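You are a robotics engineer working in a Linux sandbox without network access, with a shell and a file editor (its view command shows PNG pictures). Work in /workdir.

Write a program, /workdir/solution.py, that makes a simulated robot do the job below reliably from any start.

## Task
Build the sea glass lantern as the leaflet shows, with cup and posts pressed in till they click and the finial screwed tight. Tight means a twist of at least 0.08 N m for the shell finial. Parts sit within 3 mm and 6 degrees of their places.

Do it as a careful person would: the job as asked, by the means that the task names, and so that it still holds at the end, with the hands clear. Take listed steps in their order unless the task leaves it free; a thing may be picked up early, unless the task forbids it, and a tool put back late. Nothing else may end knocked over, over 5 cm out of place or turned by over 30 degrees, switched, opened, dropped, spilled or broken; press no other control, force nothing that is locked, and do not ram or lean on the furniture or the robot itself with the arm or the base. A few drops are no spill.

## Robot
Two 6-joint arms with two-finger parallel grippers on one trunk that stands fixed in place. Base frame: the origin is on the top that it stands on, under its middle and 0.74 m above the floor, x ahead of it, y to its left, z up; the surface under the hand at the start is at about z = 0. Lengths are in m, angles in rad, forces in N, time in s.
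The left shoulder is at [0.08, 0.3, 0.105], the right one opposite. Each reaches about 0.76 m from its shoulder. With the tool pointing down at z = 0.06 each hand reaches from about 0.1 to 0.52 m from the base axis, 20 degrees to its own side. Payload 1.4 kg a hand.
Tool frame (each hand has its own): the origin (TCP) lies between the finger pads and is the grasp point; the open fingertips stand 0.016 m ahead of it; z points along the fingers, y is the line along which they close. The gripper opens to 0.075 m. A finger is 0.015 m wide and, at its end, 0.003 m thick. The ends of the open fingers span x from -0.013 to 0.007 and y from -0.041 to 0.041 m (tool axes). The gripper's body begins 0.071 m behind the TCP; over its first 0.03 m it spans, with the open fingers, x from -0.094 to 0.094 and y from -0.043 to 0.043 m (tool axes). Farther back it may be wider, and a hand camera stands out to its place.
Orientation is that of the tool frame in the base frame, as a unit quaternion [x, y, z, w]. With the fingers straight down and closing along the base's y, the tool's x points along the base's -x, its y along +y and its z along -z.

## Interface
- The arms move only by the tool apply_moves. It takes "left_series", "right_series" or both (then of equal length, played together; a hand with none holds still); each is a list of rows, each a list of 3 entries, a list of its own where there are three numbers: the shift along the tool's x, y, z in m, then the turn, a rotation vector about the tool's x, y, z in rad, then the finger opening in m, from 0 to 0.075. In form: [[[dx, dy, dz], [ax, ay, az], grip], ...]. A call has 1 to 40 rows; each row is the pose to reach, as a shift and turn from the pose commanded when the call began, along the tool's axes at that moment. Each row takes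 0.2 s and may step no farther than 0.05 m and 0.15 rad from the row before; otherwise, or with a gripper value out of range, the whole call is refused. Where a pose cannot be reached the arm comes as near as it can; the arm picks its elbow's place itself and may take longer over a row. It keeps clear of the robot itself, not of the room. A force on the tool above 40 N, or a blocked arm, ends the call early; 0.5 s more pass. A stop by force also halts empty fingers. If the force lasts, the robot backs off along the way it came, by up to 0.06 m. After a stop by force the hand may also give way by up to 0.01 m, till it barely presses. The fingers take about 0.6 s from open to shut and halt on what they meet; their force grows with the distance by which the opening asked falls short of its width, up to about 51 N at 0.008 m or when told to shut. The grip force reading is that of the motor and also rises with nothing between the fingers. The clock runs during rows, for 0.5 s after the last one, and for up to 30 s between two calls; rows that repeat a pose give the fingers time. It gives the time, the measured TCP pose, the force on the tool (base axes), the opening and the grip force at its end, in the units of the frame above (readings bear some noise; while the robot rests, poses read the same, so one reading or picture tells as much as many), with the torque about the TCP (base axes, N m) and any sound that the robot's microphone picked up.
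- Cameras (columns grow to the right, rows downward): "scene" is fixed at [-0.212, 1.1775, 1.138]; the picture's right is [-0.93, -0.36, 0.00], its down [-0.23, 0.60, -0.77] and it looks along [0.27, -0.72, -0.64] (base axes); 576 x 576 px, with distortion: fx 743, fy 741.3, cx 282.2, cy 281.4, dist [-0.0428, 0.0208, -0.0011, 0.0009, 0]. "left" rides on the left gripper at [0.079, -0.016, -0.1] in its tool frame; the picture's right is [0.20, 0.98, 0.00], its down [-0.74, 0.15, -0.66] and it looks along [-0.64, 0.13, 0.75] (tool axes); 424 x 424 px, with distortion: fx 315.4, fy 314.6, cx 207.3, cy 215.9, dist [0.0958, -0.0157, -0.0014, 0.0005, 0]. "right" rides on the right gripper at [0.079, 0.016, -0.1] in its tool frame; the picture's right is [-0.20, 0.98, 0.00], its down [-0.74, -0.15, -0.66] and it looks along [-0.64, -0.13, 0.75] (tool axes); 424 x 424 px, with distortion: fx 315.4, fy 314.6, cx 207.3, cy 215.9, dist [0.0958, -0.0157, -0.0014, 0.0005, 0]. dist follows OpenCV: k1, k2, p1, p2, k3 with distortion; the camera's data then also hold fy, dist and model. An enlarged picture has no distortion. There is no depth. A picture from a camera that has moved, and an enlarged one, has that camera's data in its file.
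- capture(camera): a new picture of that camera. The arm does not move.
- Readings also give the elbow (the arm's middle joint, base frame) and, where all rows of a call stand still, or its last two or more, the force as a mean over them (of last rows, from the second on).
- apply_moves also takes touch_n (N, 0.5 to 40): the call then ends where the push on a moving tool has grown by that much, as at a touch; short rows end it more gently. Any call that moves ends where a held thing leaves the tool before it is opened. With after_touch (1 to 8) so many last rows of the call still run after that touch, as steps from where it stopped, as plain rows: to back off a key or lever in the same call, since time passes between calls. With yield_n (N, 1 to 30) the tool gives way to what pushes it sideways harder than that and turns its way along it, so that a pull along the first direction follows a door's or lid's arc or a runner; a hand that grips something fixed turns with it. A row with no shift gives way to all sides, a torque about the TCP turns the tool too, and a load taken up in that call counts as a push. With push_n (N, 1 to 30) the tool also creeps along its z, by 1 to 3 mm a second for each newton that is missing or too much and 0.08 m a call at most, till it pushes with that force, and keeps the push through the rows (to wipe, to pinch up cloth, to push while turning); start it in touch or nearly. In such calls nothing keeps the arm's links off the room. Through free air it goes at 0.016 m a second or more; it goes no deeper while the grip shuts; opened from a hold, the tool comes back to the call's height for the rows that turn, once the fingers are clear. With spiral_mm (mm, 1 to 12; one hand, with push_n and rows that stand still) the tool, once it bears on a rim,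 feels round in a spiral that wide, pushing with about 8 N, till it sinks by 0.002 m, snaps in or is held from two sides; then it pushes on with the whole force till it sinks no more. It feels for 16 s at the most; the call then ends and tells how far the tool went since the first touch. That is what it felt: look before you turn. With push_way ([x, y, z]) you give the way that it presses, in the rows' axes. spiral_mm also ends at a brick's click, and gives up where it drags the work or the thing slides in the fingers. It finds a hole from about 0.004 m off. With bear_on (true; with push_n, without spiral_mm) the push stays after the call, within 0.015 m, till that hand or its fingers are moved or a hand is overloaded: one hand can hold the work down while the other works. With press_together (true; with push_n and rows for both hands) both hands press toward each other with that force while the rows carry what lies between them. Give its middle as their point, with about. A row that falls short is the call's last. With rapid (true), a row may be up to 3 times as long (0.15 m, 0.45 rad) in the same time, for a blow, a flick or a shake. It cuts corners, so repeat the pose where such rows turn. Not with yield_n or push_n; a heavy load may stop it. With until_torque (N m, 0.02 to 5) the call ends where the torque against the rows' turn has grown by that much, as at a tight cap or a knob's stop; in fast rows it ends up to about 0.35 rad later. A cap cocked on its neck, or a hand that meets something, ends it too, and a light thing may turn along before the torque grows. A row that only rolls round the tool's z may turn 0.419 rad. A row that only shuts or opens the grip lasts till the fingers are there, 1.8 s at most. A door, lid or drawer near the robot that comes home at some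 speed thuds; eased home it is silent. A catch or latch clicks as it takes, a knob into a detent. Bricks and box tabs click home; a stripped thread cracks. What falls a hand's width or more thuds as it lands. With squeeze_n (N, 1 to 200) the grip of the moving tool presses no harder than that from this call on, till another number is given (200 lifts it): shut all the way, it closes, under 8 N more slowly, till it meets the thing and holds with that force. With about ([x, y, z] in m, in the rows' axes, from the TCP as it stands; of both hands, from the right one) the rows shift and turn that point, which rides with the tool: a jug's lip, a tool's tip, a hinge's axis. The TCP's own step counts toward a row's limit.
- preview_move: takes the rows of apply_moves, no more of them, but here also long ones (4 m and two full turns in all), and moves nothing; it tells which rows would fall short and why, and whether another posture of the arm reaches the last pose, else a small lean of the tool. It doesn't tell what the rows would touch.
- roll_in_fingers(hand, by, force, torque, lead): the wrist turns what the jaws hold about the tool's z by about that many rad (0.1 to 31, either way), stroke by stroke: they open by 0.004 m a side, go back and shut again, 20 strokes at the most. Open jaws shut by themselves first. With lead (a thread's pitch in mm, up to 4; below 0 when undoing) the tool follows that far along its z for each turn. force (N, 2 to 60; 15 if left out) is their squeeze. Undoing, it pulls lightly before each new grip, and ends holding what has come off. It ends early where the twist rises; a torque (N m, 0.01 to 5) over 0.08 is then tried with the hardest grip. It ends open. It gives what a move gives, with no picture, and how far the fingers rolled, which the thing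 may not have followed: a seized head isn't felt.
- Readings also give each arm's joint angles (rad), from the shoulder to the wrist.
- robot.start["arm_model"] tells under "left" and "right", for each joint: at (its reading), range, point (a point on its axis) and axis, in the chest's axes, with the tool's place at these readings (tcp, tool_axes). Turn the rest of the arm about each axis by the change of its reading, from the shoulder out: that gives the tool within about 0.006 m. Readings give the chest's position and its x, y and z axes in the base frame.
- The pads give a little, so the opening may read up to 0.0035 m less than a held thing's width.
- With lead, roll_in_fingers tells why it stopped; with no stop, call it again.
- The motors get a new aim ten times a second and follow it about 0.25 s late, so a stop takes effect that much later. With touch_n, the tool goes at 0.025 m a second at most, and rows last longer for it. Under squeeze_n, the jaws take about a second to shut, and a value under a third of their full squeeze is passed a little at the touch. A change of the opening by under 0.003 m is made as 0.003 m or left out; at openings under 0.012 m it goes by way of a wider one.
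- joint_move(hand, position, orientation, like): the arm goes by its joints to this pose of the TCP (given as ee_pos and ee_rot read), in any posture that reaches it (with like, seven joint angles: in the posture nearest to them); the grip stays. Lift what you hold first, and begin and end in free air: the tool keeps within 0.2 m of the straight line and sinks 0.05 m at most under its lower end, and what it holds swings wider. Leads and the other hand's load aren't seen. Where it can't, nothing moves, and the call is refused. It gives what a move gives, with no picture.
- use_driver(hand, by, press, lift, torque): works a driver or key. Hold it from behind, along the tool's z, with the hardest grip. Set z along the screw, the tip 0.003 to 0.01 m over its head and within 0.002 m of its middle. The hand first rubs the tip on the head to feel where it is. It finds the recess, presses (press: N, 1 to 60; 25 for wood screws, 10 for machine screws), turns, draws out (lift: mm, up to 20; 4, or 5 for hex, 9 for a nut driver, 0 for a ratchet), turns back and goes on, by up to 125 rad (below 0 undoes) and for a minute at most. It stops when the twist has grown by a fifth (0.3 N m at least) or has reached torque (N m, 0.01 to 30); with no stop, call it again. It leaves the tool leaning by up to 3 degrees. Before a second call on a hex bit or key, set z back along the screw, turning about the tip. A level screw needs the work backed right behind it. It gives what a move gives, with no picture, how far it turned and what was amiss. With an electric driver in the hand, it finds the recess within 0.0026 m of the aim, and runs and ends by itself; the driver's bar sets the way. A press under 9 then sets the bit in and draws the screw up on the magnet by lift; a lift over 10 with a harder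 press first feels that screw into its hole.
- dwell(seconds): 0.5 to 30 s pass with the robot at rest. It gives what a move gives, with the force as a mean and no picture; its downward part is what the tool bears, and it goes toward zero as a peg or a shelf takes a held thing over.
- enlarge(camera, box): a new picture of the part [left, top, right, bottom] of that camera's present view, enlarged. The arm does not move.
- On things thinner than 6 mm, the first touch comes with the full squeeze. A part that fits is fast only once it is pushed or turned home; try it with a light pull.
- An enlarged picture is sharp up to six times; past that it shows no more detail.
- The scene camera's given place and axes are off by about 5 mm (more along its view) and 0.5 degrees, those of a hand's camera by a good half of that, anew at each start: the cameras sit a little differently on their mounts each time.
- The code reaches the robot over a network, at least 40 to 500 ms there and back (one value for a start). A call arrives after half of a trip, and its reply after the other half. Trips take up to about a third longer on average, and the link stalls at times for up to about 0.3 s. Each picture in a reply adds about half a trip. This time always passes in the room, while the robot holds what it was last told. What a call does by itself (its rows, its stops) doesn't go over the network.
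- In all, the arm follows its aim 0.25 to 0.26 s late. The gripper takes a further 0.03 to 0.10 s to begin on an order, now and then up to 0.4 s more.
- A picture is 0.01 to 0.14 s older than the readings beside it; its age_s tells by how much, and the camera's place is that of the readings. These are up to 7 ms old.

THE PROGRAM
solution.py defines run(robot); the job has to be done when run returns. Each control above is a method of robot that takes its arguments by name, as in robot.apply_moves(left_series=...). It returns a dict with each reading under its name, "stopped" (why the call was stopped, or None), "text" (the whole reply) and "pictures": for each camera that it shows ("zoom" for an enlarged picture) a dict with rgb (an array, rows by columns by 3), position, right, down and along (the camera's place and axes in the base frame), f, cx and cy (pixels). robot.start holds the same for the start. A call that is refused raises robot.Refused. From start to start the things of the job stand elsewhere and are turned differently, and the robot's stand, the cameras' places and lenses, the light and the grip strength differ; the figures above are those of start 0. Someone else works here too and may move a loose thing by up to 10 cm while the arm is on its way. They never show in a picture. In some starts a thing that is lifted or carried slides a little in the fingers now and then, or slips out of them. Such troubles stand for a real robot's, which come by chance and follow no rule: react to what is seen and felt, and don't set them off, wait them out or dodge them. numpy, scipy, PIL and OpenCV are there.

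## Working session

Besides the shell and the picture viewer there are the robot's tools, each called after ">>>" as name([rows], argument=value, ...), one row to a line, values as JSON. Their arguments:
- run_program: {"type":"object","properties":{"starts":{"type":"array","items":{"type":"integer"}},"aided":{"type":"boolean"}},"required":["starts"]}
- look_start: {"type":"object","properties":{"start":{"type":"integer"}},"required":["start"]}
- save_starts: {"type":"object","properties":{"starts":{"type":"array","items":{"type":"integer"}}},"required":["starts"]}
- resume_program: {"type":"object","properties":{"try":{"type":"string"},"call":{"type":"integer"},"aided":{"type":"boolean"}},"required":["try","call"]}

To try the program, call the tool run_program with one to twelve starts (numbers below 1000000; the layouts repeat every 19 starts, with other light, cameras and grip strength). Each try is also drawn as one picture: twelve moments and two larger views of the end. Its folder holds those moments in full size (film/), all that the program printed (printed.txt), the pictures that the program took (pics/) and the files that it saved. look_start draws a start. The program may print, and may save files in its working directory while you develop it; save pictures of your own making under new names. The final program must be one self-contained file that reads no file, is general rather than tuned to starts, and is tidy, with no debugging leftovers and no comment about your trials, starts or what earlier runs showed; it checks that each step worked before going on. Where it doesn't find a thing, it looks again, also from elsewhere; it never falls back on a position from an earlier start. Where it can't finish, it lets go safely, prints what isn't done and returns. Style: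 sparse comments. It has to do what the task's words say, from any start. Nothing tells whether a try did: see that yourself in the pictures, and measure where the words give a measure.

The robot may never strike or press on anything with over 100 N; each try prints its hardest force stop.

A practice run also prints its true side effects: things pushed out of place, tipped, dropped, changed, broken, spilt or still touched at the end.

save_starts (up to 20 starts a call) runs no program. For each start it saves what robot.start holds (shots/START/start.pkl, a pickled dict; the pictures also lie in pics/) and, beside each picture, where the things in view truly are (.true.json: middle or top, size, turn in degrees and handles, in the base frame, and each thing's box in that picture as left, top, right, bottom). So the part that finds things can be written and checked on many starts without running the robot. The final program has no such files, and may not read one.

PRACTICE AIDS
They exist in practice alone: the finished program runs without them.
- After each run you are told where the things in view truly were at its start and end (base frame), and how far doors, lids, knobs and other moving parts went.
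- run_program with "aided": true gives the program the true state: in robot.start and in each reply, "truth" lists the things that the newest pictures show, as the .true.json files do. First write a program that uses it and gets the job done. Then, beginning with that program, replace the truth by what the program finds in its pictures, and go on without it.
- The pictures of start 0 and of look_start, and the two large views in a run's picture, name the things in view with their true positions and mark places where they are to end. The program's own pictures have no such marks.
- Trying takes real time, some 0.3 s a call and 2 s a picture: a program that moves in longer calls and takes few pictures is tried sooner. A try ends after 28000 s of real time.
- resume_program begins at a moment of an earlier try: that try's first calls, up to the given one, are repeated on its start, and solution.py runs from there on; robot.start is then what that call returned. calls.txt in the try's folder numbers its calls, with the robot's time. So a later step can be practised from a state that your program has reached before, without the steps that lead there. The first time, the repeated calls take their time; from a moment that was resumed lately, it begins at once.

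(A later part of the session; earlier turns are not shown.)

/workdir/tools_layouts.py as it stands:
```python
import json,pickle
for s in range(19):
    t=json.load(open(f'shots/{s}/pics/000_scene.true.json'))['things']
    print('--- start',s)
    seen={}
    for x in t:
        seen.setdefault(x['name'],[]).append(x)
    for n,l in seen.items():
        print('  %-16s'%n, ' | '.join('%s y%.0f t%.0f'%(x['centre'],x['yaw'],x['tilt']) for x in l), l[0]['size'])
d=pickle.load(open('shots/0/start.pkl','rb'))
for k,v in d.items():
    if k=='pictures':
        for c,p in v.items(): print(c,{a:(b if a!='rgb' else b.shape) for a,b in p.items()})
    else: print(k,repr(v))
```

View /workdir/pics/scenes0.png

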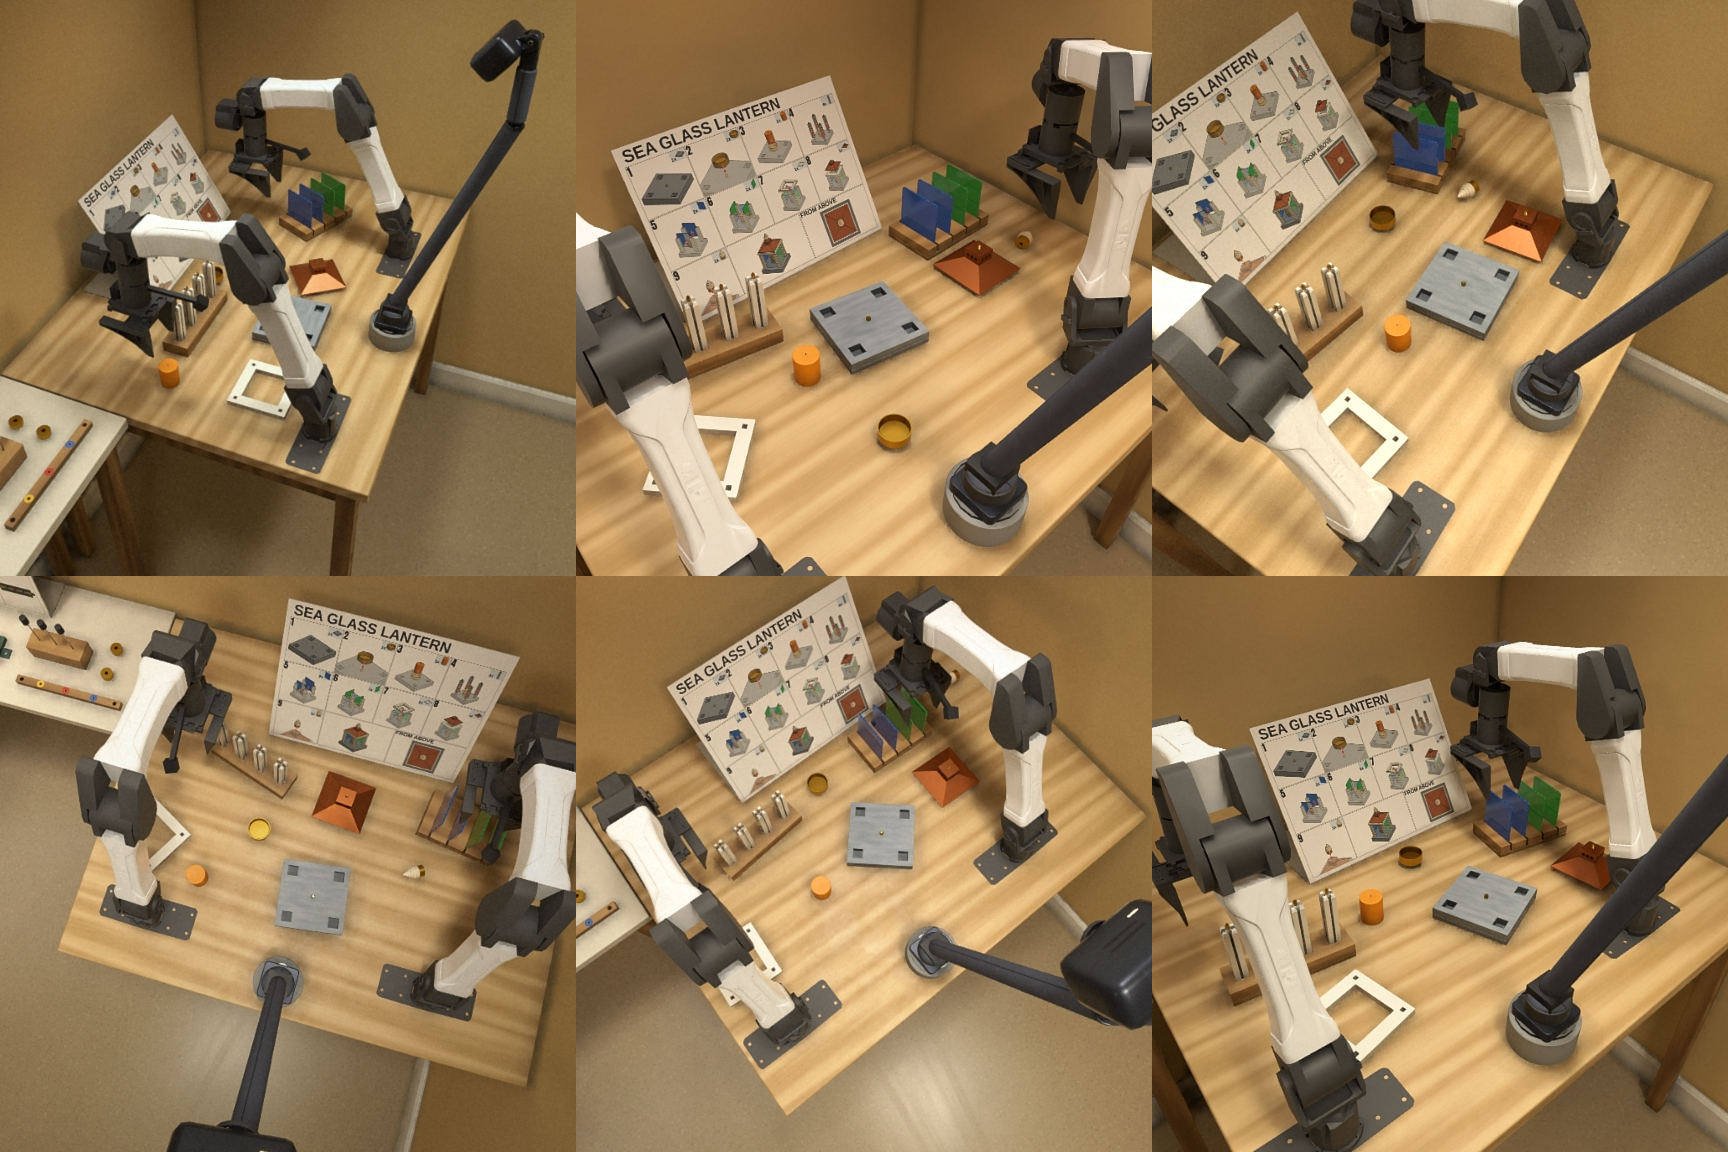

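View /workdir/pics/scenes6.png

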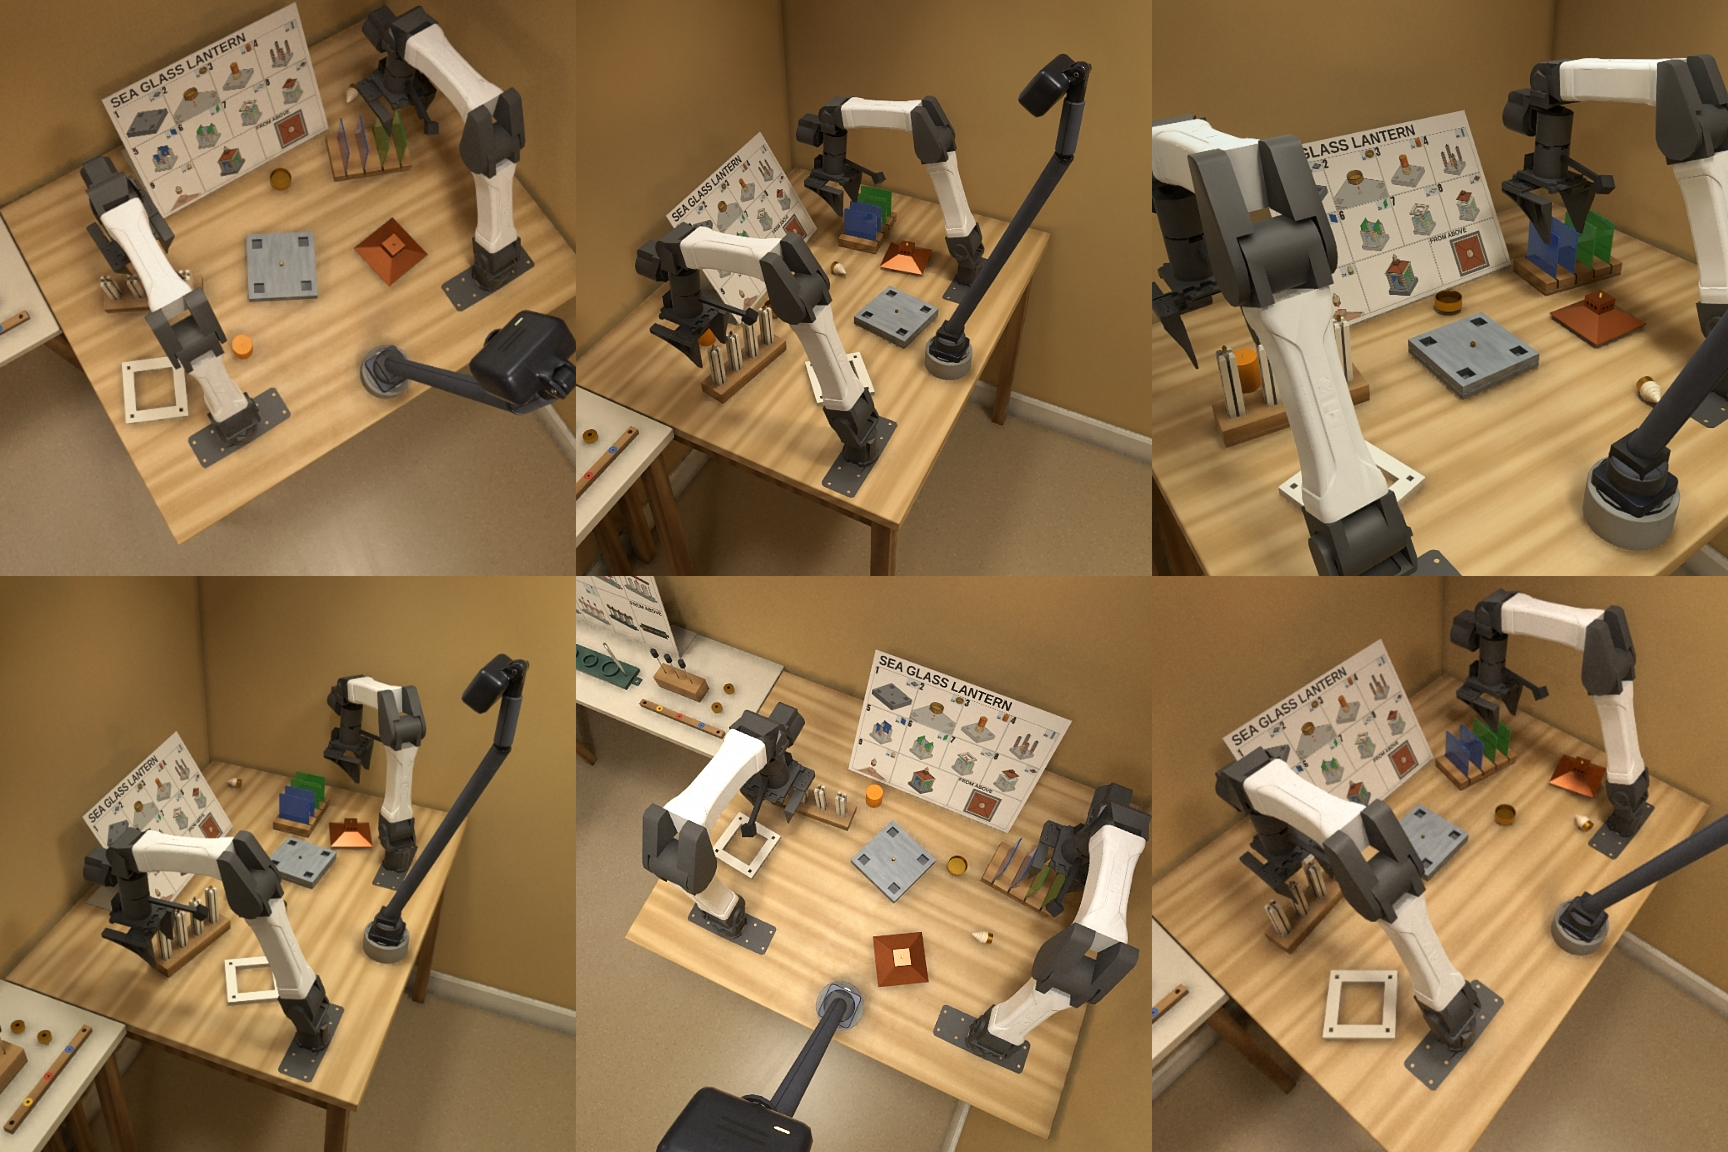

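```bash
cd /workdir; cat > solution.py <<'E'
import numpy as np
def run(robot):
    print(robot.start.keys())
    print([x for x in dir(robot) if not x.startswith('_')])
    print(robot.start.get('truth'))
    for box in ([30,60,320,350],[35,130,155,250],[120,110,240,230],[190,75,300,185],[50,200,170,320],[150,150,270,270],[190,160,310,280],[80,240,190,350],
                [225,265,365,405],[345,215,465,335],[305,150,425,270],[90,260,220,390],[280,390,360,470],[60,390,190,520]):
        r=robot.enlarge(camera='scene',box=box)
        print(r['text'][:600], {k:(v if k!='rgb' else v.shape) for k,v in r['pictures']['zoom'].items()})
E
```

```text
(no output)
```

>>> run_program(starts=[1], aided=true)

```text
start 1: the program ran to its end; ended at 2 s after 14 calls; force stops 0; side effects: none; picture: runs/002_start1/film.png
truly, at the start (base frame, m): lantern base middle [0.331, -0.098, 0.017], turned -101.0 degrees; sea glass pane middle [0.449, -0.323, 0.057], turned 1.0 degrees; sea glass pane middle [0.451, -0.403, 0.057], turned 1.0 degrees; sea glass pane middle [0.45, -0.363, 0.057], turned 1.0 degrees; sea glass pane middle [0.452, -0.443, 0.057], turned 1.0 degrees; votive candle middle [0.317, 0.035, 0.025], turned -177.0 degrees; top frame middle [0.294, 0.229, 0.006], turned 45.0 degrees; lantern roof middle [0.322, -0.347, 0.03], turned 0.0 degrees; corner post middle [0.461, 0.186, 0.07], turned -100.0 degrees; corner post middle [0.453, 0.137, 0.07], turned -100.0 degrees; corner post middle [0.444, 0.088, 0.07], turned -100.0 degrees; corner post middle [0.435, 0.039, 0.07], turned -100.0 degrees; candle cup middle [0.152, 0.011, 0.012], turned 44.0 degrees; shell finial middle [0.315, -0.475, 0.014], turned 107.0 degrees; post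 block middle [0.448, 0.112, 0.014], turned -100.0 degrees; pane block middle [0.451, -0.383, 0.013], turned -89.0 degrees
truly, at the end (base frame, m): lantern base middle [0.331, -0.098, 0.017], turned -101.0 degrees; sea glass pane middle [0.449, -0.323, 0.057], turned 1.0 degrees; sea glass pane middle [0.451, -0.403, 0.057], turned 1.0 degrees; sea glass pane middle [0.45, -0.363, 0.057], turned 1.0 degrees; sea glass pane middle [0.452, -0.443, 0.057], turned 1.0 degrees; votive candle middle [0.317, 0.035, 0.025], turned -177.0 degrees; top frame middle [0.294, 0.229, 0.006], turned 45.0 degrees; lantern roof middle [0.322, -0.347, 0.03], turned 0.0 degrees; corner post middle [0.461, 0.186, 0.07], turned -100.0 degrees; corner post middle [0.453, 0.137, 0.07], turned -100.0 degrees; corner post middle [0.444, 0.088, 0.07], turned -100.0 degrees; corner post middle [0.435, 0.039, 0.07], turned -100.0 degrees; candle cup middle [0.152, 0.011, 0.012], turned 44.0 degrees; shell finial middle [0.315, -0.475, 0.014], turned 107.0 degrees; post block middle [0.448, 0.112, 0.014], turned -100.0 degrees; pane block middle [0.451, -0.383, 0.013], turned -89.0 degrees
cy': 630.6, 'age_s': 0.058, 'rgb': (576, 576, 3)}
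4.78 times; it has an f, cx and cy of its own {'position': array([-0.2272,  0.3876,  0.745 ]), 'right': array([-0.6478, -0.7618,  0.    ]), 'down': array([-0.4998,  0.4249, -0.7548]), 'along': array([ 0.575 , -0.4889, -0.656 ]), 'f': 3071.0, 'cx': 442.5, 'cy': 582.8, 'age_s': 0.102, 'rgb': (576, 576, 3)}
5.19 times; it has an f, cx and cy of its own {'position': array([-0.2272,  0.3876,  0.745 ]), 'right': array([-0.6478, -0.7618,  0.    ]), 'down': array([-0.4998,  0.4249, -0.7548]), 'along': array([ 0.575 , -0.4889, -0.656 ]), 'f': 3331.8, 'cx': 1054.5, 'cy': 216.3, 'age_s': 0.079, 'rgb': (576, 576, 3)}
4.10 times; it has an f, cx and cy of its own {'position': array([-0.2272,  0.3876,  0.745 ]), 'right': array([-0.6478, -0.7618,  0.    ]), 'down': array([-0.4998,  0.4249, -0.7548]), 'along': array([ 0.575 , -0.4889, -0.656 ]), 'f': 2631.5, 'cx': 235.5, 'cy': 67.2, 'age_s': 0.056, 'rgb': (576, 576, 3)}
4.77 times; it has an f, cx and cy of its own {'position': array([-0.2272,  0.3876,  0.745 ]), 'right': array([-0.6478, -0.7618,  0.    ]), 'down': array([-0.4998,  0.4249, -0.7548]), 'along': array([ 0.575 , -0.4889, -0.656 ]), 'f': 3066.7, 'cx': -299.5, 'cy': 318.2, 'age_s': 0.109, 'rgb': (576, 576, 3)}
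4.77 times; it has an f, cx and cy of its own {'position': array([-0.2272,  0.3876,  0.745 ]), 'right': array([-0.6478, -0.7618,  0.    ]), 'down': array([-0.4998,  0.4249, -0.7548]), 'along': array([ 0.575 , -0.4889, -0.656 ]), 'f': 3066.7, 'cx': -108.3, 'cy': 630.1, 'age_s': 0.087, 'rgb': (576, 576, 3)}
4.39 times; it has an f, cx and cy of its own {'position': array([-0.2272,  0.3876,  0.745 ]), 'right': array([-0.6478, -0.7618,  0.    ]), 'down': array([-0.4998,  0.4249, -0.7548]), 'along': array([ 0.575 , -0.4889, -0.656 ]), 'f': 2822.5, 'cx': 849.3, 'cy': 94.5, 'age_s': 0.064, 'rgb': (576, 576, 3)}
7.12 times; it has an f, cx and cy of its own {'position': array([-0.2272,  0.3876,  0.745 ]), 'right': array([-0.6478, -0.7618,  0.    ]), 'down': array([-0.4998,  0.4249, -0.7548]), 'along': array([ 0.575 , -0.4889, -0.656 ]), 'f': 4573.0, 'cx': 18.2, 'cy': -776.3, 'age_s': 0.051, 'rgb': (576, 576, 3)}
4.33 times; it has an f, cx and cy of its own {'position': array([-0.2272,  0.3876,  0.745 ]), 'right': array([-0.6478, -0.7618,  0.    ]), 'down': array([-0.4998,  0.4249, -0.7548]), 'along': array([ 0.575 , -0.4889, -0.656 ]), 'f': 2784.9, 'cx': 975.7, 'cy': -473.1, 'age_s': 0.084, 'rgb': (576, 576, 3)}
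```

```bash
cd /workdir; ls runs/002_start1 runs/002_start1/pics; head -c 6000 runs/002_start1/printed.txt; cat runs/002_start1/calls.txt; cat > mont.py <<'E'
import sys,cv2,numpy as np
def mont(files,out,cols=3,size=None):
    ims=[cv2.imread(f) if isinstance(f,str) else f for f in files]
    if size is None: size=max(i.shape[1] for i in ims)
    h=int(size*ims[0].shape[0]/ims[0].shape[1])
    ims=[cv2.resize(i,(size,h),interpolation=cv2.INTER_AREA if i.shape[1]>size else cv2.INTER_CUBIC) for i in ims]
    for i,f in zip(ims,files):
        if isinstance(f,str): cv2.putText(i,f.split('/')[-1][:-4],(3,14),0,0.5,(0,255,255),1)
    while len(ims)%cols: ims.append(np.zeros_like(ims[0]))
    cv2.imwrite(out,np.vstack([np.hstack(ims[k:k+cols]) for k in range(0,len(ims),cols)]))
if __name__=='__main__':
    mont(sys.argv[4:],sys.argv[1],int(sys.argv[2]),int(sys.argv[3]))
E
f=(runs/002_start1/pics/*zoom*.png); python3 mont.py pics/m1.png 3 576 ${f[@]:1:6};  python3 mont.py pics/m2.png 3 576 ${f[@]:8:6}
```

```text
runs/002_start1:
calls.txt
film
film.png
pics
printed.txt
solution.py

runs/002_start1/pics:
000_left.json
000_left.png
000_right.json
000_right.png
000_scene.json
000_scene.png
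001_zoom.json
001_zoom.png
002_zoom.json
002_zoom.png
003_zoom.json
003_zoom.png
004_zoom.json
004_zoom.png
005_zoom.json
005_zoom.png
006_zoom.json
006_zoom.png
007_zoom.json
007_zoom.png
008_zoom.json
008_zoom.png
009_zoom.json
009_zoom.png
010_zoom.json
010_zoom.png
011_zoom.json
011_zoom.png
012_zoom.json
012_zoom.png
013_zoom.json
013_zoom.png
014_zoom.json
014_zoom.png
dict_keys(['stopped', 'text', 'clock', 'left_ee_pos', 'left_ee_rot', 'left_force', 'left_ft_torque', 'left_finger_gap', 'left_grasp_force', 'left_joint angles', 'left_elbow', 'right_ee_pos', 'right_ee_rot', 'right_force', 'right_ft_torque', 'right_finger_gap', 'right_grasp_force', 'right_joint angles', 'right_elbow', 'chest position', 'chest axes', 'truth', 'pictures', 'arm_model'])
['Refused', 'start']
[{'name': 'lantern base', 'centre': [0.331, -0.098, 0.017], 'size': [0.14, 0.14, 0.033], 'yaw': -101.0, 'tilt': 0, 'foot_top_z': [0.0, 0.033]}, {'name': 'sea glass pane', 'centre': [0.449, -0.323, 0.057], 'size': [0.087, 0.003, 0.098], 'yaw': 1.0, 'tilt': 0, 'foot_top_z': [0.008, 0.106]}, {'name': 'sea glass pane', 'centre': [0.451, -0.403, 0.057], 'size': [0.087, 0.003, 0.098], 'yaw': 1.0, 'tilt': 0, 'foot_top_z': [0.008, 0.106]}, {'name': 'sea glass pane', 'centre': [0.45, -0.363, 0.057], 'size': [0.087, 0.003, 0.098], 'yaw': 1.0, 'tilt': 0, 'foot_top_z': [0.008, 0.106]}, {'name': 'sea glass pane', 'centre': [0.452, -0.443, 0.057], 'size': [0.087, 0.003, 0.098], 'yaw': 1.0, 'tilt': 0, 'foot_top_z': [0.008, 0.106]}, {'name': 'votive candle', 'centre': [0.317, 0.035, 0.025], 'size': [0.04, 0.04, 0.05], 'yaw': -177.0, 'tilt': 0, 'foot_top_z': [0.0, 0.05]}, {'name': 'top frame', 'centre': [0.294, 0.229, 0.006], 'size': [0.122, 0.122, 0.012], 'yaw': 45.0, 'tilt': 0, 'foot_top_z': [0.0, 0.012]}, {'name':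 'lantern roof', 'centre': [0.322, -0.347, 0.03], 'size': [0.11, 0.11, 0.059], 'yaw': 0.0, 'tilt': 0, 'foot_top_z': [0.0, 0.059]}, {'name': 'corner post', 'centre': [0.461, 0.186, 0.07], 'size': [0.02, 0.02, 0.124], 'yaw': -100.0, 'tilt': 0, 'foot_top_z': [0.008, 0.132]}, {'name': 'corner post', 'centre': [0.453, 0.137, 0.07], 'size': [0.02, 0.02, 0.124], 'yaw': -100.0, 'tilt': 0, 'foot_top_z': [0.008, 0.132]}, {'name': 'corner post', 'centre': [0.444, 0.088, 0.07], 'size': [0.02, 0.02, 0.124], 'yaw': -100.0, 'tilt': 0, 'foot_top_z': [0.008, 0.132]}, {'name': 'corner post', 'centre': [0.435, 0.039, 0.07], 'size': [0.02, 0.02, 0.124], 'yaw': -100.0, 'tilt': 0, 'foot_top_z': [0.008, 0.132]}, {'name': 'candle cup', 'centre': [0.152, 0.011, 0.012], 'size': [0.047, 0.047, 0.024], 'yaw': 44.0, 'tilt': 0, 'foot_top_z': [0.0, 0.024]}, {'name': 'shell finial', 'centre': [0.315, -0.475, 0.014], 'size': [0.028, 0.028, 0.044], 'yaw': 107.0, 'tilt': 90, 'foot_top_z': [0.0, 0.028]}, {'name': 'post block', 'centre': [0.448, 0.112, 0.014], 'size': [0.2, 0.06, 0.028], 'yaw': -100.0, 'tilt': 0, 'foot_top_z': [0.0, 0.028]}, {'name': 'pane block', 'centre': [0.451, -0.383, 0.013], 'size': [0.17, 0.104, 0.026], 'yaw': -89.0, 'tilt': 0, 'foot_top_z': [0.0, 0.026]}]
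1.96 times; it has an f, cx and cy of its own {'position': array([-0.2272,  0.3876,  0.745 ]), 'right': array([-0.6478, -0.7618,  0.    ]), 'down': array([-0.4998,  0.4249, -0.7548]), 'along': array([ 0.575 , -0.4889, -0.656 ]), 'f': 1261.4, 'cx': 501.0, 'cy': 439.7, 'age_s': 0.067, 'rgb': (576, 576, 3)}
4.73 times; it has an f, cx and cy of its own {'position': array([-0.2272,  0.3876,  0.745 ]), 'right': array([-0.6478, -0.7618,  0.    ]), 'down': array([-0.4998,  0.4249, -0.7548]), 'along': array([ 0.575 , -0.4889, -0.656 ]), 'f': 3037.0, 'cx': 1178.5, 'cy': 723.6, 'age_s': 0.11, 'rgb': (576, 576, 3)}
4.76 times; it has an f, cx and cy of its own {'position': array([-0.2272,  0.3876,  0.745 ]), 'right': array([-0.6478, -0.7618,  0.    ]), 'down': array([-0.4998,  0.4249, -0.7548]), 'along': array([ 0.575 , -0.4889, -0.656 ]), 'f': 3056.1, 'cx': 776.1, 'cy': 821.0, 'age_s': 0.097, 'rgb': (576, 576, 3)}
5.19 times; it has an f, cx and cy of its own {'position': array([-0.2272,  0.3876,  0.745 ]), 'right': array([-0.6478, -0.7618,  0.    ]), 'down': array([-0.4998,  0.4249, -0.7548]), 'along': array([ 0.575 , -0.4889, -0.656 ]), 'f': 3331.8, 'cx': 482.2, 'cy': 1077.3, 'age_s': 0.074, 'rgb': (576, 576, 3)}
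4.75 times; it has an f, cx and cy of its own {'position': array([-0.2272,  0.3876,  0.745 ]), 'right': array([-0.6478, -0.7618,  0.    ]), 'down': array([-0.4998,  0.4249, -0.7548]), 'along': array([ 0.575 , -0.4889, -0.656 ]), 'f': 3049.7, 'cx': 1109.5, 'cy': 390.1, 'age_s': 0.081, 'rgb': (576, 576, 3)}
4.78 times; it has an f, cx and cy of its own {'position': array([-0.2272,  0.3876,  0.745 ]), 'right': array([-0.6478, -0.7618,  0.    ]), 'down': array([-0.4998,  0.4249, -0.7548]), 'along': array([ 0.575 , -0.4889, -0.656 ]), 'f': 3068.9, 'cx': 634.1, 'cy': 630.6, 'age_s': 0.058, 'rgb': (576, 576, 3)}
4.78 times; it has an f, cx and cy of its own {'position': array([-0.2272,  0.3876,  0.745 ]), 'right': array([-0.6478, -0.7618,  0.    ]), 'down': array([-0.4998,  0.4249, -0.7548]), 'along': array([ 0.575 , -0.4889, -0.656 ]), 'f': 3071.0, 'cx': 442.5, 'cy': 582.8, 'age_s': 0.102, 'rgb': (576, 576, 3)}
5.19 times; it has an f, cx and cy of its own {'position': array([-0.2272,  0.3876,  0.745 ]), 'right': array([-0.6478, -0.7618,  0.    ]), 'down': array([-0.4998,  0.4249, -0.7548]), 'along': array([ 0.575 , -0.4889, -0.656 ]), 'f': 3331.8, 'cx': 1054.5, 'cy': 216.3, 'age_s': 0.079, 'rgb': (576, 576, 3)}
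4.10 times; it has an f, cx and cy of its own {'position': array([-0.2272,  0.3876,  0.745 ]), 'right': array([-0.6478, -0.7618,  0.    ]), 'down': array([-0.4998,  0.4249, -0.7548]), 'along': array([ 0.575 , -0.4889, -0.656 ]), 'f': 2631.5, 'cx': 235.5, 'cy': 67.2, 'age_s': 0.056, 'rgb': (576, 576, 3)}
4.77 times; it has an f, cx and cy of its own {'position': array([-0.2272,  0.3876,  0.745 ]), 'right': array([-0.6478, -0.7618,  0.    ]), 'down': array([-0.4998,  0.4249, -0.7548]), 'along': array([ 0.575 , -0.4889, -0.656 ]), 'f': 3066.7, 'cx': -299.5, 'cy': 318.2, 'age_s': 0.109, 'rgb': (576, 576, 3)}
4.77 times; it has an f, cx and cy of its own {'position': array([-0.2272,  0.3876,  0.745 ]), 'right': array([-0.6478, -0.7618,  0.    ]), 'down': array([-0.4998,  0.4249, -0.7548]), 'along': array([ 0.575 , -0.4889, -0.656 ]), 'f': 3066.7, 'cx': -101 0.1 s enlarge
2 0.2 s enlarge
3 0.3 s enlarge
4 0.4 s enlarge
5 0.6 s enlarge
6 0.7 s enlarge
7 0.8 s enlarge
8 0.9 s enlarge
9 1.0 s enlarge
10 1.1 s enlarge
11 1.2 s enlarge
12 1.3 s enlarge
13 1.5 s enlarge
14 1.6 s enlarge
```

View /workdir/pics/m1.png

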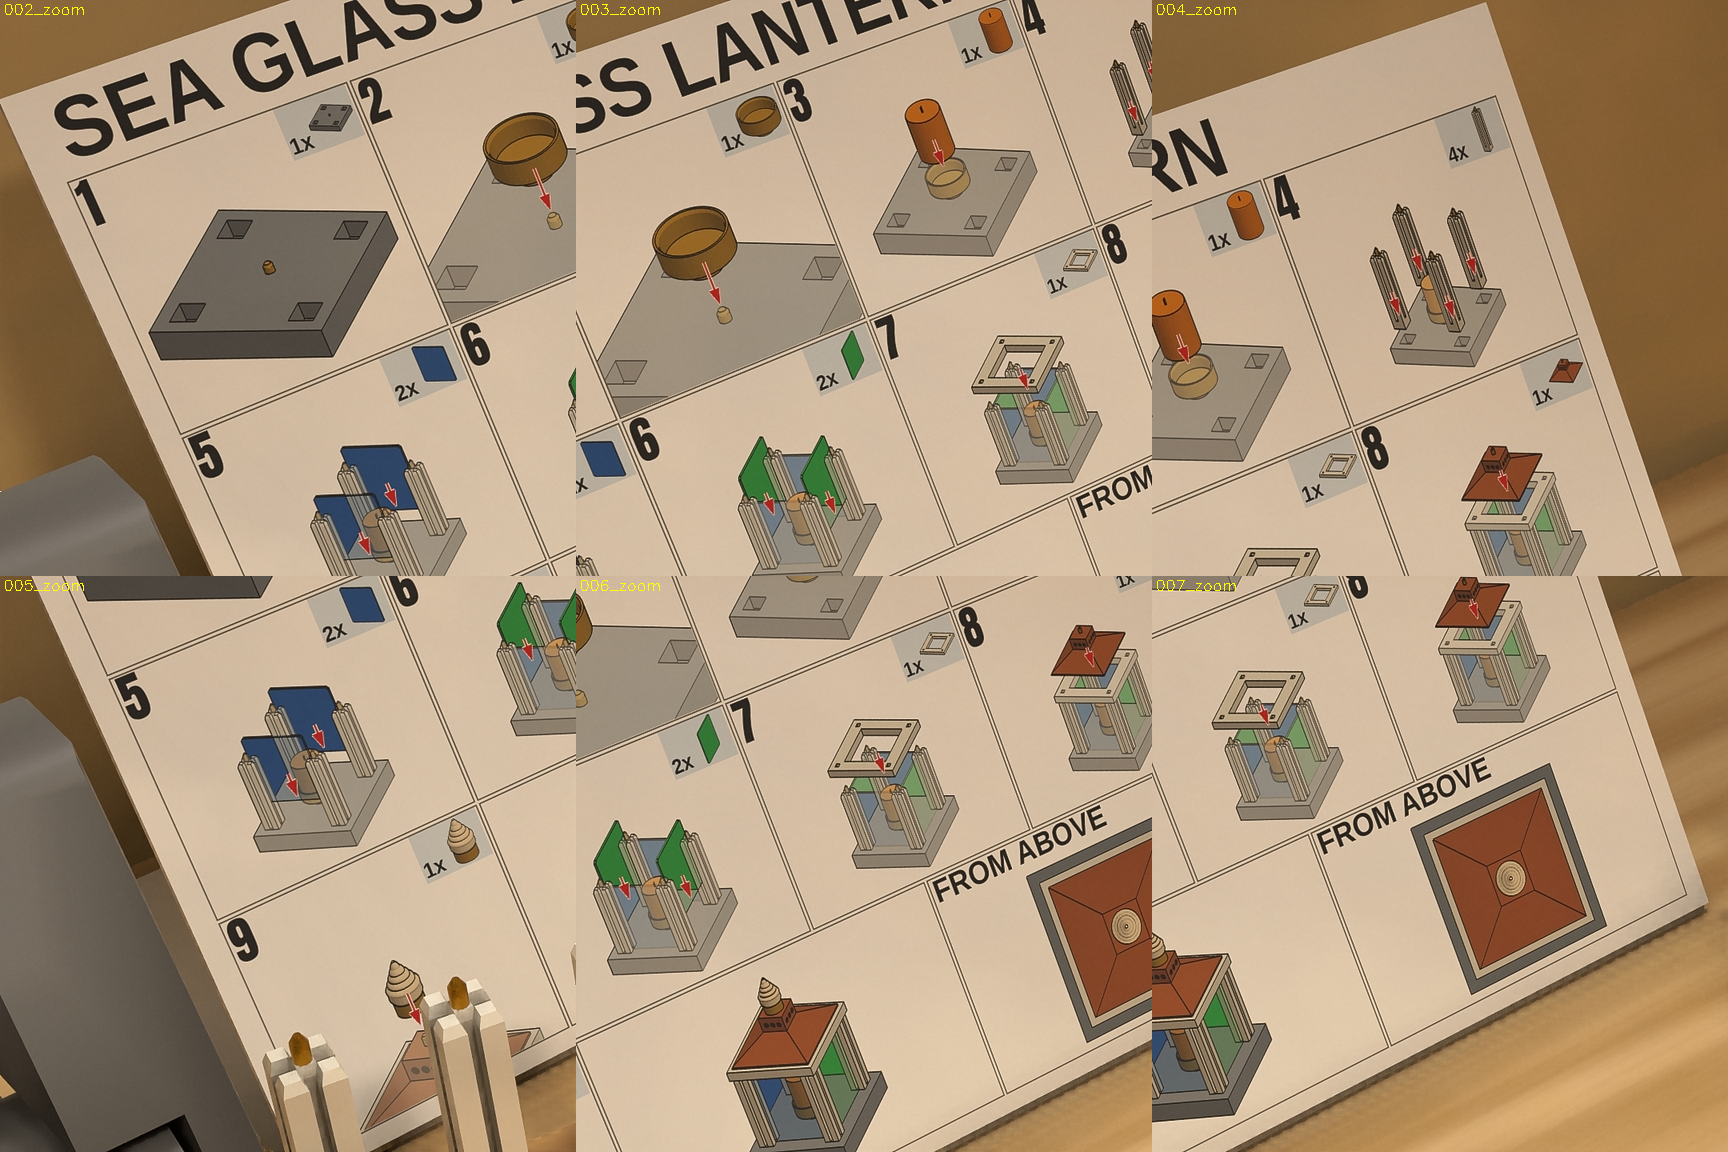

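View /workdir/pics/m2.png

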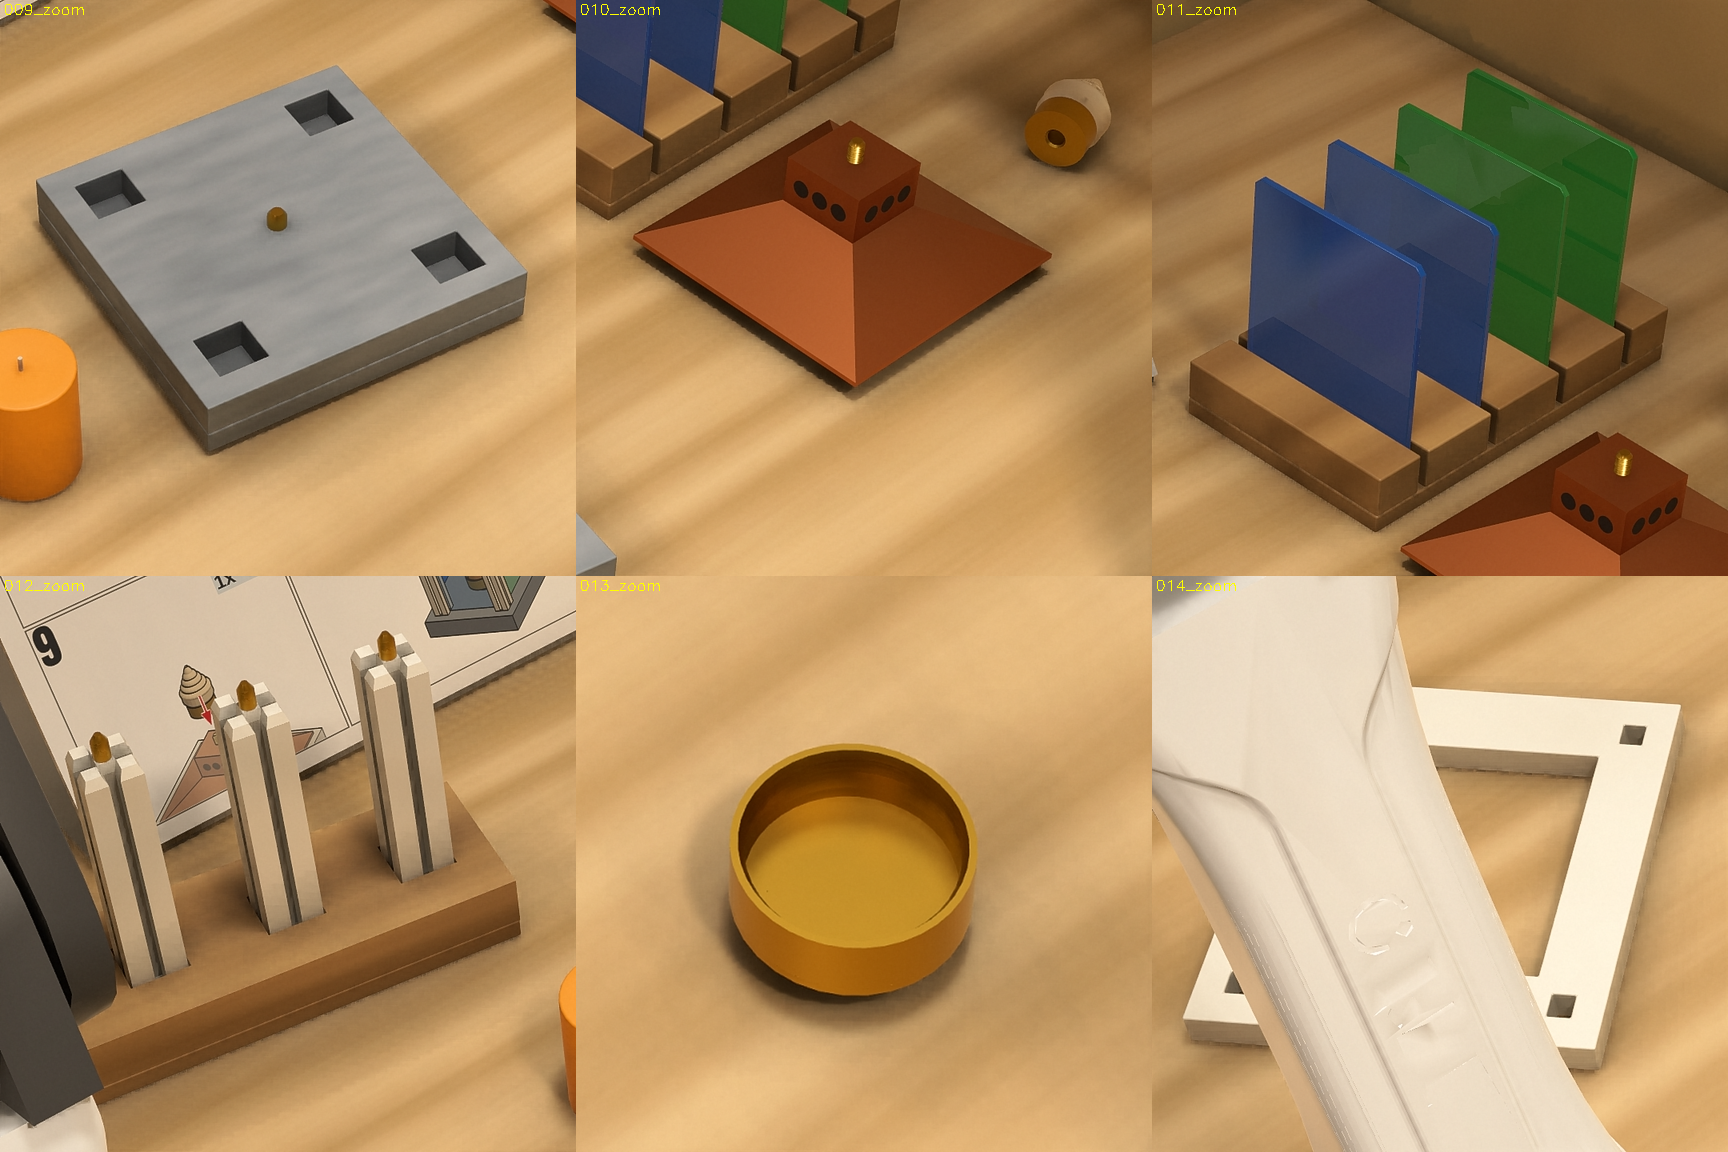

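```bash
cd /workdir
cat > solution.py <<'E'
import numpy as np, time, pickle, os, sys
from scipy.spatial.transform import Rotation as Ro
def run(robot):
    print(os.getcwd(), os.cpu_count(), sys.version)
    t=time.time(); a=np.random.rand(600,600); [a@a for _ in range(10)]; print('mm',time.time()-t)
    def show(r,tag):
        print('==',tag,'%.1f'%(time.time()-t), list(r.get('pictures',{}).keys()), r['stopped']); print(r['text'])
    def lin(d,a,g,n): return [[list(np.array(d)*k/n),list(np.array(a)*k/n),g] for k in range(1,n+1)]
    r=robot.apply_moves(left_series=lin([0.05,0,-0.04],[0,0,0],0.075,4),right_series=lin([0.05,0,-0.04],[0,0,0],0.075,4)); show(r,'up'); print(r.keys())
    r=robot.dwell(seconds=1); show(r,'dwell')
    r=robot.preview_move(left_series=lin([0,0,-0.1],[0,0,0],0.075,4)); show(r,'preview')
    def short(r,tag): print(tag,'%.1f'%(time.time()-t),r['clock'],r['left_ee_pos'],r['left_ee_rot'],r['left_joint angles'],r['left_force'],r['stopped'])
    for ax in range(3):
        for sg in (1,-1):
            for k in range(6):
                d=np.zeros(3); d[ax]=sg*0.002*(1 if ax!=2 else -1)
                r=robot.apply_moves(left_series=lin(d,[0,0,0],0.075,1)); short(r,f'ax{ax} {sg}')
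    r=robot.joint_move(hand='left',position=[0.3,0.2,0.16],orientation=[0,1,0,0]); show(r,'jm')
    r=robot.apply_moves(left_series=lin([0,0,-0.06],[0,0,0],0.075,4)); show(r,'unreach')
    r=robot.apply_moves(left_series=lin([0,0,0.06],[0,0,0],0.075,4)); show(r,'back')
    r=robot.capture(camera='left'); show(r,'cap')
E
```

```text
(no output)
```

>>> run_program(starts=[1])

```text
start 1: the program ran to its end; ended at 35 s after 43 calls; force stops 0; side effects: none; picture: runs/003_start1/film.png
truly, at the start (base frame, m): lantern base middle [0.331, -0.098, 0.017], turned -101.0 degrees; sea glass pane middle [0.449, -0.323, 0.057], turned 1.0 degrees; sea glass pane middle [0.451, -0.403, 0.057], turned 1.0 degrees; sea glass pane middle [0.45, -0.363, 0.057], turned 1.0 degrees; sea glass pane middle [0.452, -0.443, 0.057], turned 1.0 degrees; votive candle middle [0.317, 0.035, 0.025], turned -177.0 degrees; top frame middle [0.294, 0.229, 0.006], turned 45.0 degrees; lantern roof middle [0.322, -0.347, 0.03], turned 0.0 degrees; corner post middle [0.461, 0.186, 0.07], turned -100.0 degrees; corner post middle [0.453, 0.137, 0.07], turned -100.0 degrees; corner post middle [0.444, 0.088, 0.07], turned -100.0 degrees; corner post middle [0.435, 0.039, 0.07], turned -100.0 degrees; candle cup middle [0.152, 0.011, 0.012], turned 44.0 degrees; shell finial middle [0.315, -0.475, 0.014], turned 107.0 degrees; post block middle [0.448, 0.112, 0.014], turned -100.0 degrees; pane block middle [0.451, -0.383, 0.013], turned -89.0 degrees
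truly, at the end (base frame, m): lantern base middle [0.331, -0.098, 0.017], turned -101.0 degrees; sea glass pane middle [0.449, -0.323, 0.057], turned 1.0 degrees; sea glass pane middle [0.451, -0.403, 0.057], turned 1.0 degrees; sea glass pane middle [0.45, -0.363, 0.057], turned 1.0 degrees; sea glass pane middle [0.452, -0.443, 0.057], turned 1.0 degrees; votive candle middle [0.317, 0.035, 0.025], turned -177.0 degrees; top frame middle [0.294, 0.229, 0.006], turned 45.0 degrees; lantern roof middle [0.322, -0.347, 0.03], turned 0.0 degrees; corner post middle [0.461, 0.186, 0.07], turned -100.0 degrees; corner post middle [0.453, 0.137, 0.07], turned -100.0 degrees; corner post middle [0.444, 0.088, 0.07], turned -100.0 degrees; corner post middle [0.435, 0.039, 0.07], turned -100.0 degrees; candle cup middle [0.152, 0.011, 0.012], turned 44.0 degrees; shell finial middle [0.315, -0.475, 0.014], turned 107.0 degrees; post block middle [0.448, 0.112, 0.014], turned -100.0 degrees; pane block middle [0.451, -0.383, 0.013], turned -89.0 degrees
0, 0.8] None
== jm 19.2 [] None
clock: 32.5
left_ee_pos: [0.3022, 0.2001, 0.1592]
left_ee_rot: [0.0, 1.0, -0.004, -0.003]
left_force: [1.0, 0.6, 0.9]
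left_ft_torque: [-0.08, 0.0, -0.05]
left_finger_gap: 0.0749
left_grasp_force: 0.0
left_joint angles: [0.33, 0.129, 0.0, 1.553, 1.463, 1.56, 0.332]
left_elbow: [0.1111, 0.2829, 0.367]
right_ee_pos: [0.201, -0.487, 0.1603]
right_ee_rot: [0.001, 1.0, 0.003, -0.007]
right_force: [1.1, 0.2, -1.3]
right_ft_torque: [-0.01, -0.03, -0.04]
right_finger_gap: 0.0749
right_grasp_force: 0.1
right_joint angles: [-0.787, -0.016, 0.0, 1.703, 1.468, 1.576, -0.784]
right_elbow: [0.0709, -0.311, 0.369]
chest position: [0.0, 0.0, 0.105]
chest axes: [[1.0, 0.0, 0.0], [0.0, 1.0, 0.0], [0.0, 0.0, 1.0]]
== unreach 20.1 [] None
clock: 33.5
left_ee_pos: [0.2993, 0.1992, 0.1751]
left_ee_rot: [0.0, 1.0, -0.005, -0.003]
left_force: [-1.0, 1.0, -2.6]
left_ft_torque: [-0.08, -0.03, -0.05]
left_finger_gap: 0.0749
left_grasp_force: 0.2
left_joint angles: [0.335, 0.127, 0.0, 1.491, 1.525, 1.559, 0.335]
left_elbow: [0.1109, 0.2822, 0.3671]
left hand out of reach, approached as far as the arm can: row 2 (row 2: joint 4 at its end (1 is at the shoulder); short by 0.012 m and 0.0 rad)
right_ee_pos: [0.201, -0.487, 0.1604]
right_ee_rot: [0.001, 1.0, 0.003, -0.007]
right_force: [0.8, -0.1, -1.1]
right_ft_torque: [-0.03, -0.01, -0.04]
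right_finger_gap: 0.0749
right_grasp_force: 0.1
right_joint angles: [-0.787, -0.016, 0.0, 1.703, 1.466, 1.576, -0.784]
right_elbow: [0.0709, -0.311, 0.369]
left joints allow a turn about the tool's z of: [2.443, -1.745]
chest position: [0.0, 0.0, 0.105]
chest axes: [[1.0, 0.0, 0.0], [0.0, 1.0, 0.0], [0.0, 0.0, 1.0]]
== back 20.8 [] None
clock: 34.9
left_ee_pos: [0.3003, 0.1984, 0.1183]
left_ee_rot: [0.0, 1.0, -0.004, -0.005]
left_force: [3.7, -1.1, 0.7]
left_ft_torque: [-0.03, 0.06, 0.01]
left_finger_gap: 0.0749
left_grasp_force: 0.1
left_joint angles: [0.337, 0.119, 0.0, 1.728, 1.3, 1.559, 0.337]
left_elbow: [0.109, 0.2828, 0.367]
right_ee_pos: [0.201, -0.487, 0.1604]
right_ee_rot: [0.001, 1.0, 0.003, -0.006]
right_force: [1.5, 0.1, -1.9]
right_ft_torque: [0.0, -0.06, -0.01]
right_finger_gap: 0.0749
right_grasp_force: 0.1
right_joint angles: [-0.787, -0.016, 0.0, 1.703, 1.466, 1.576, -0.784]
right_elbow: [0.0709, -0.311, 0.369]
left joints allow a turn about the tool's z of: [2.443, -1.745]
chest position: [0.0, 0.0, 0.105]
chest axes: [[1.0, 0.0, 0.0], [0.0, 1.0, 0.0], [0.0, 0.0, 1.0]]
== cap 21.3 ['left'] None
taken
```

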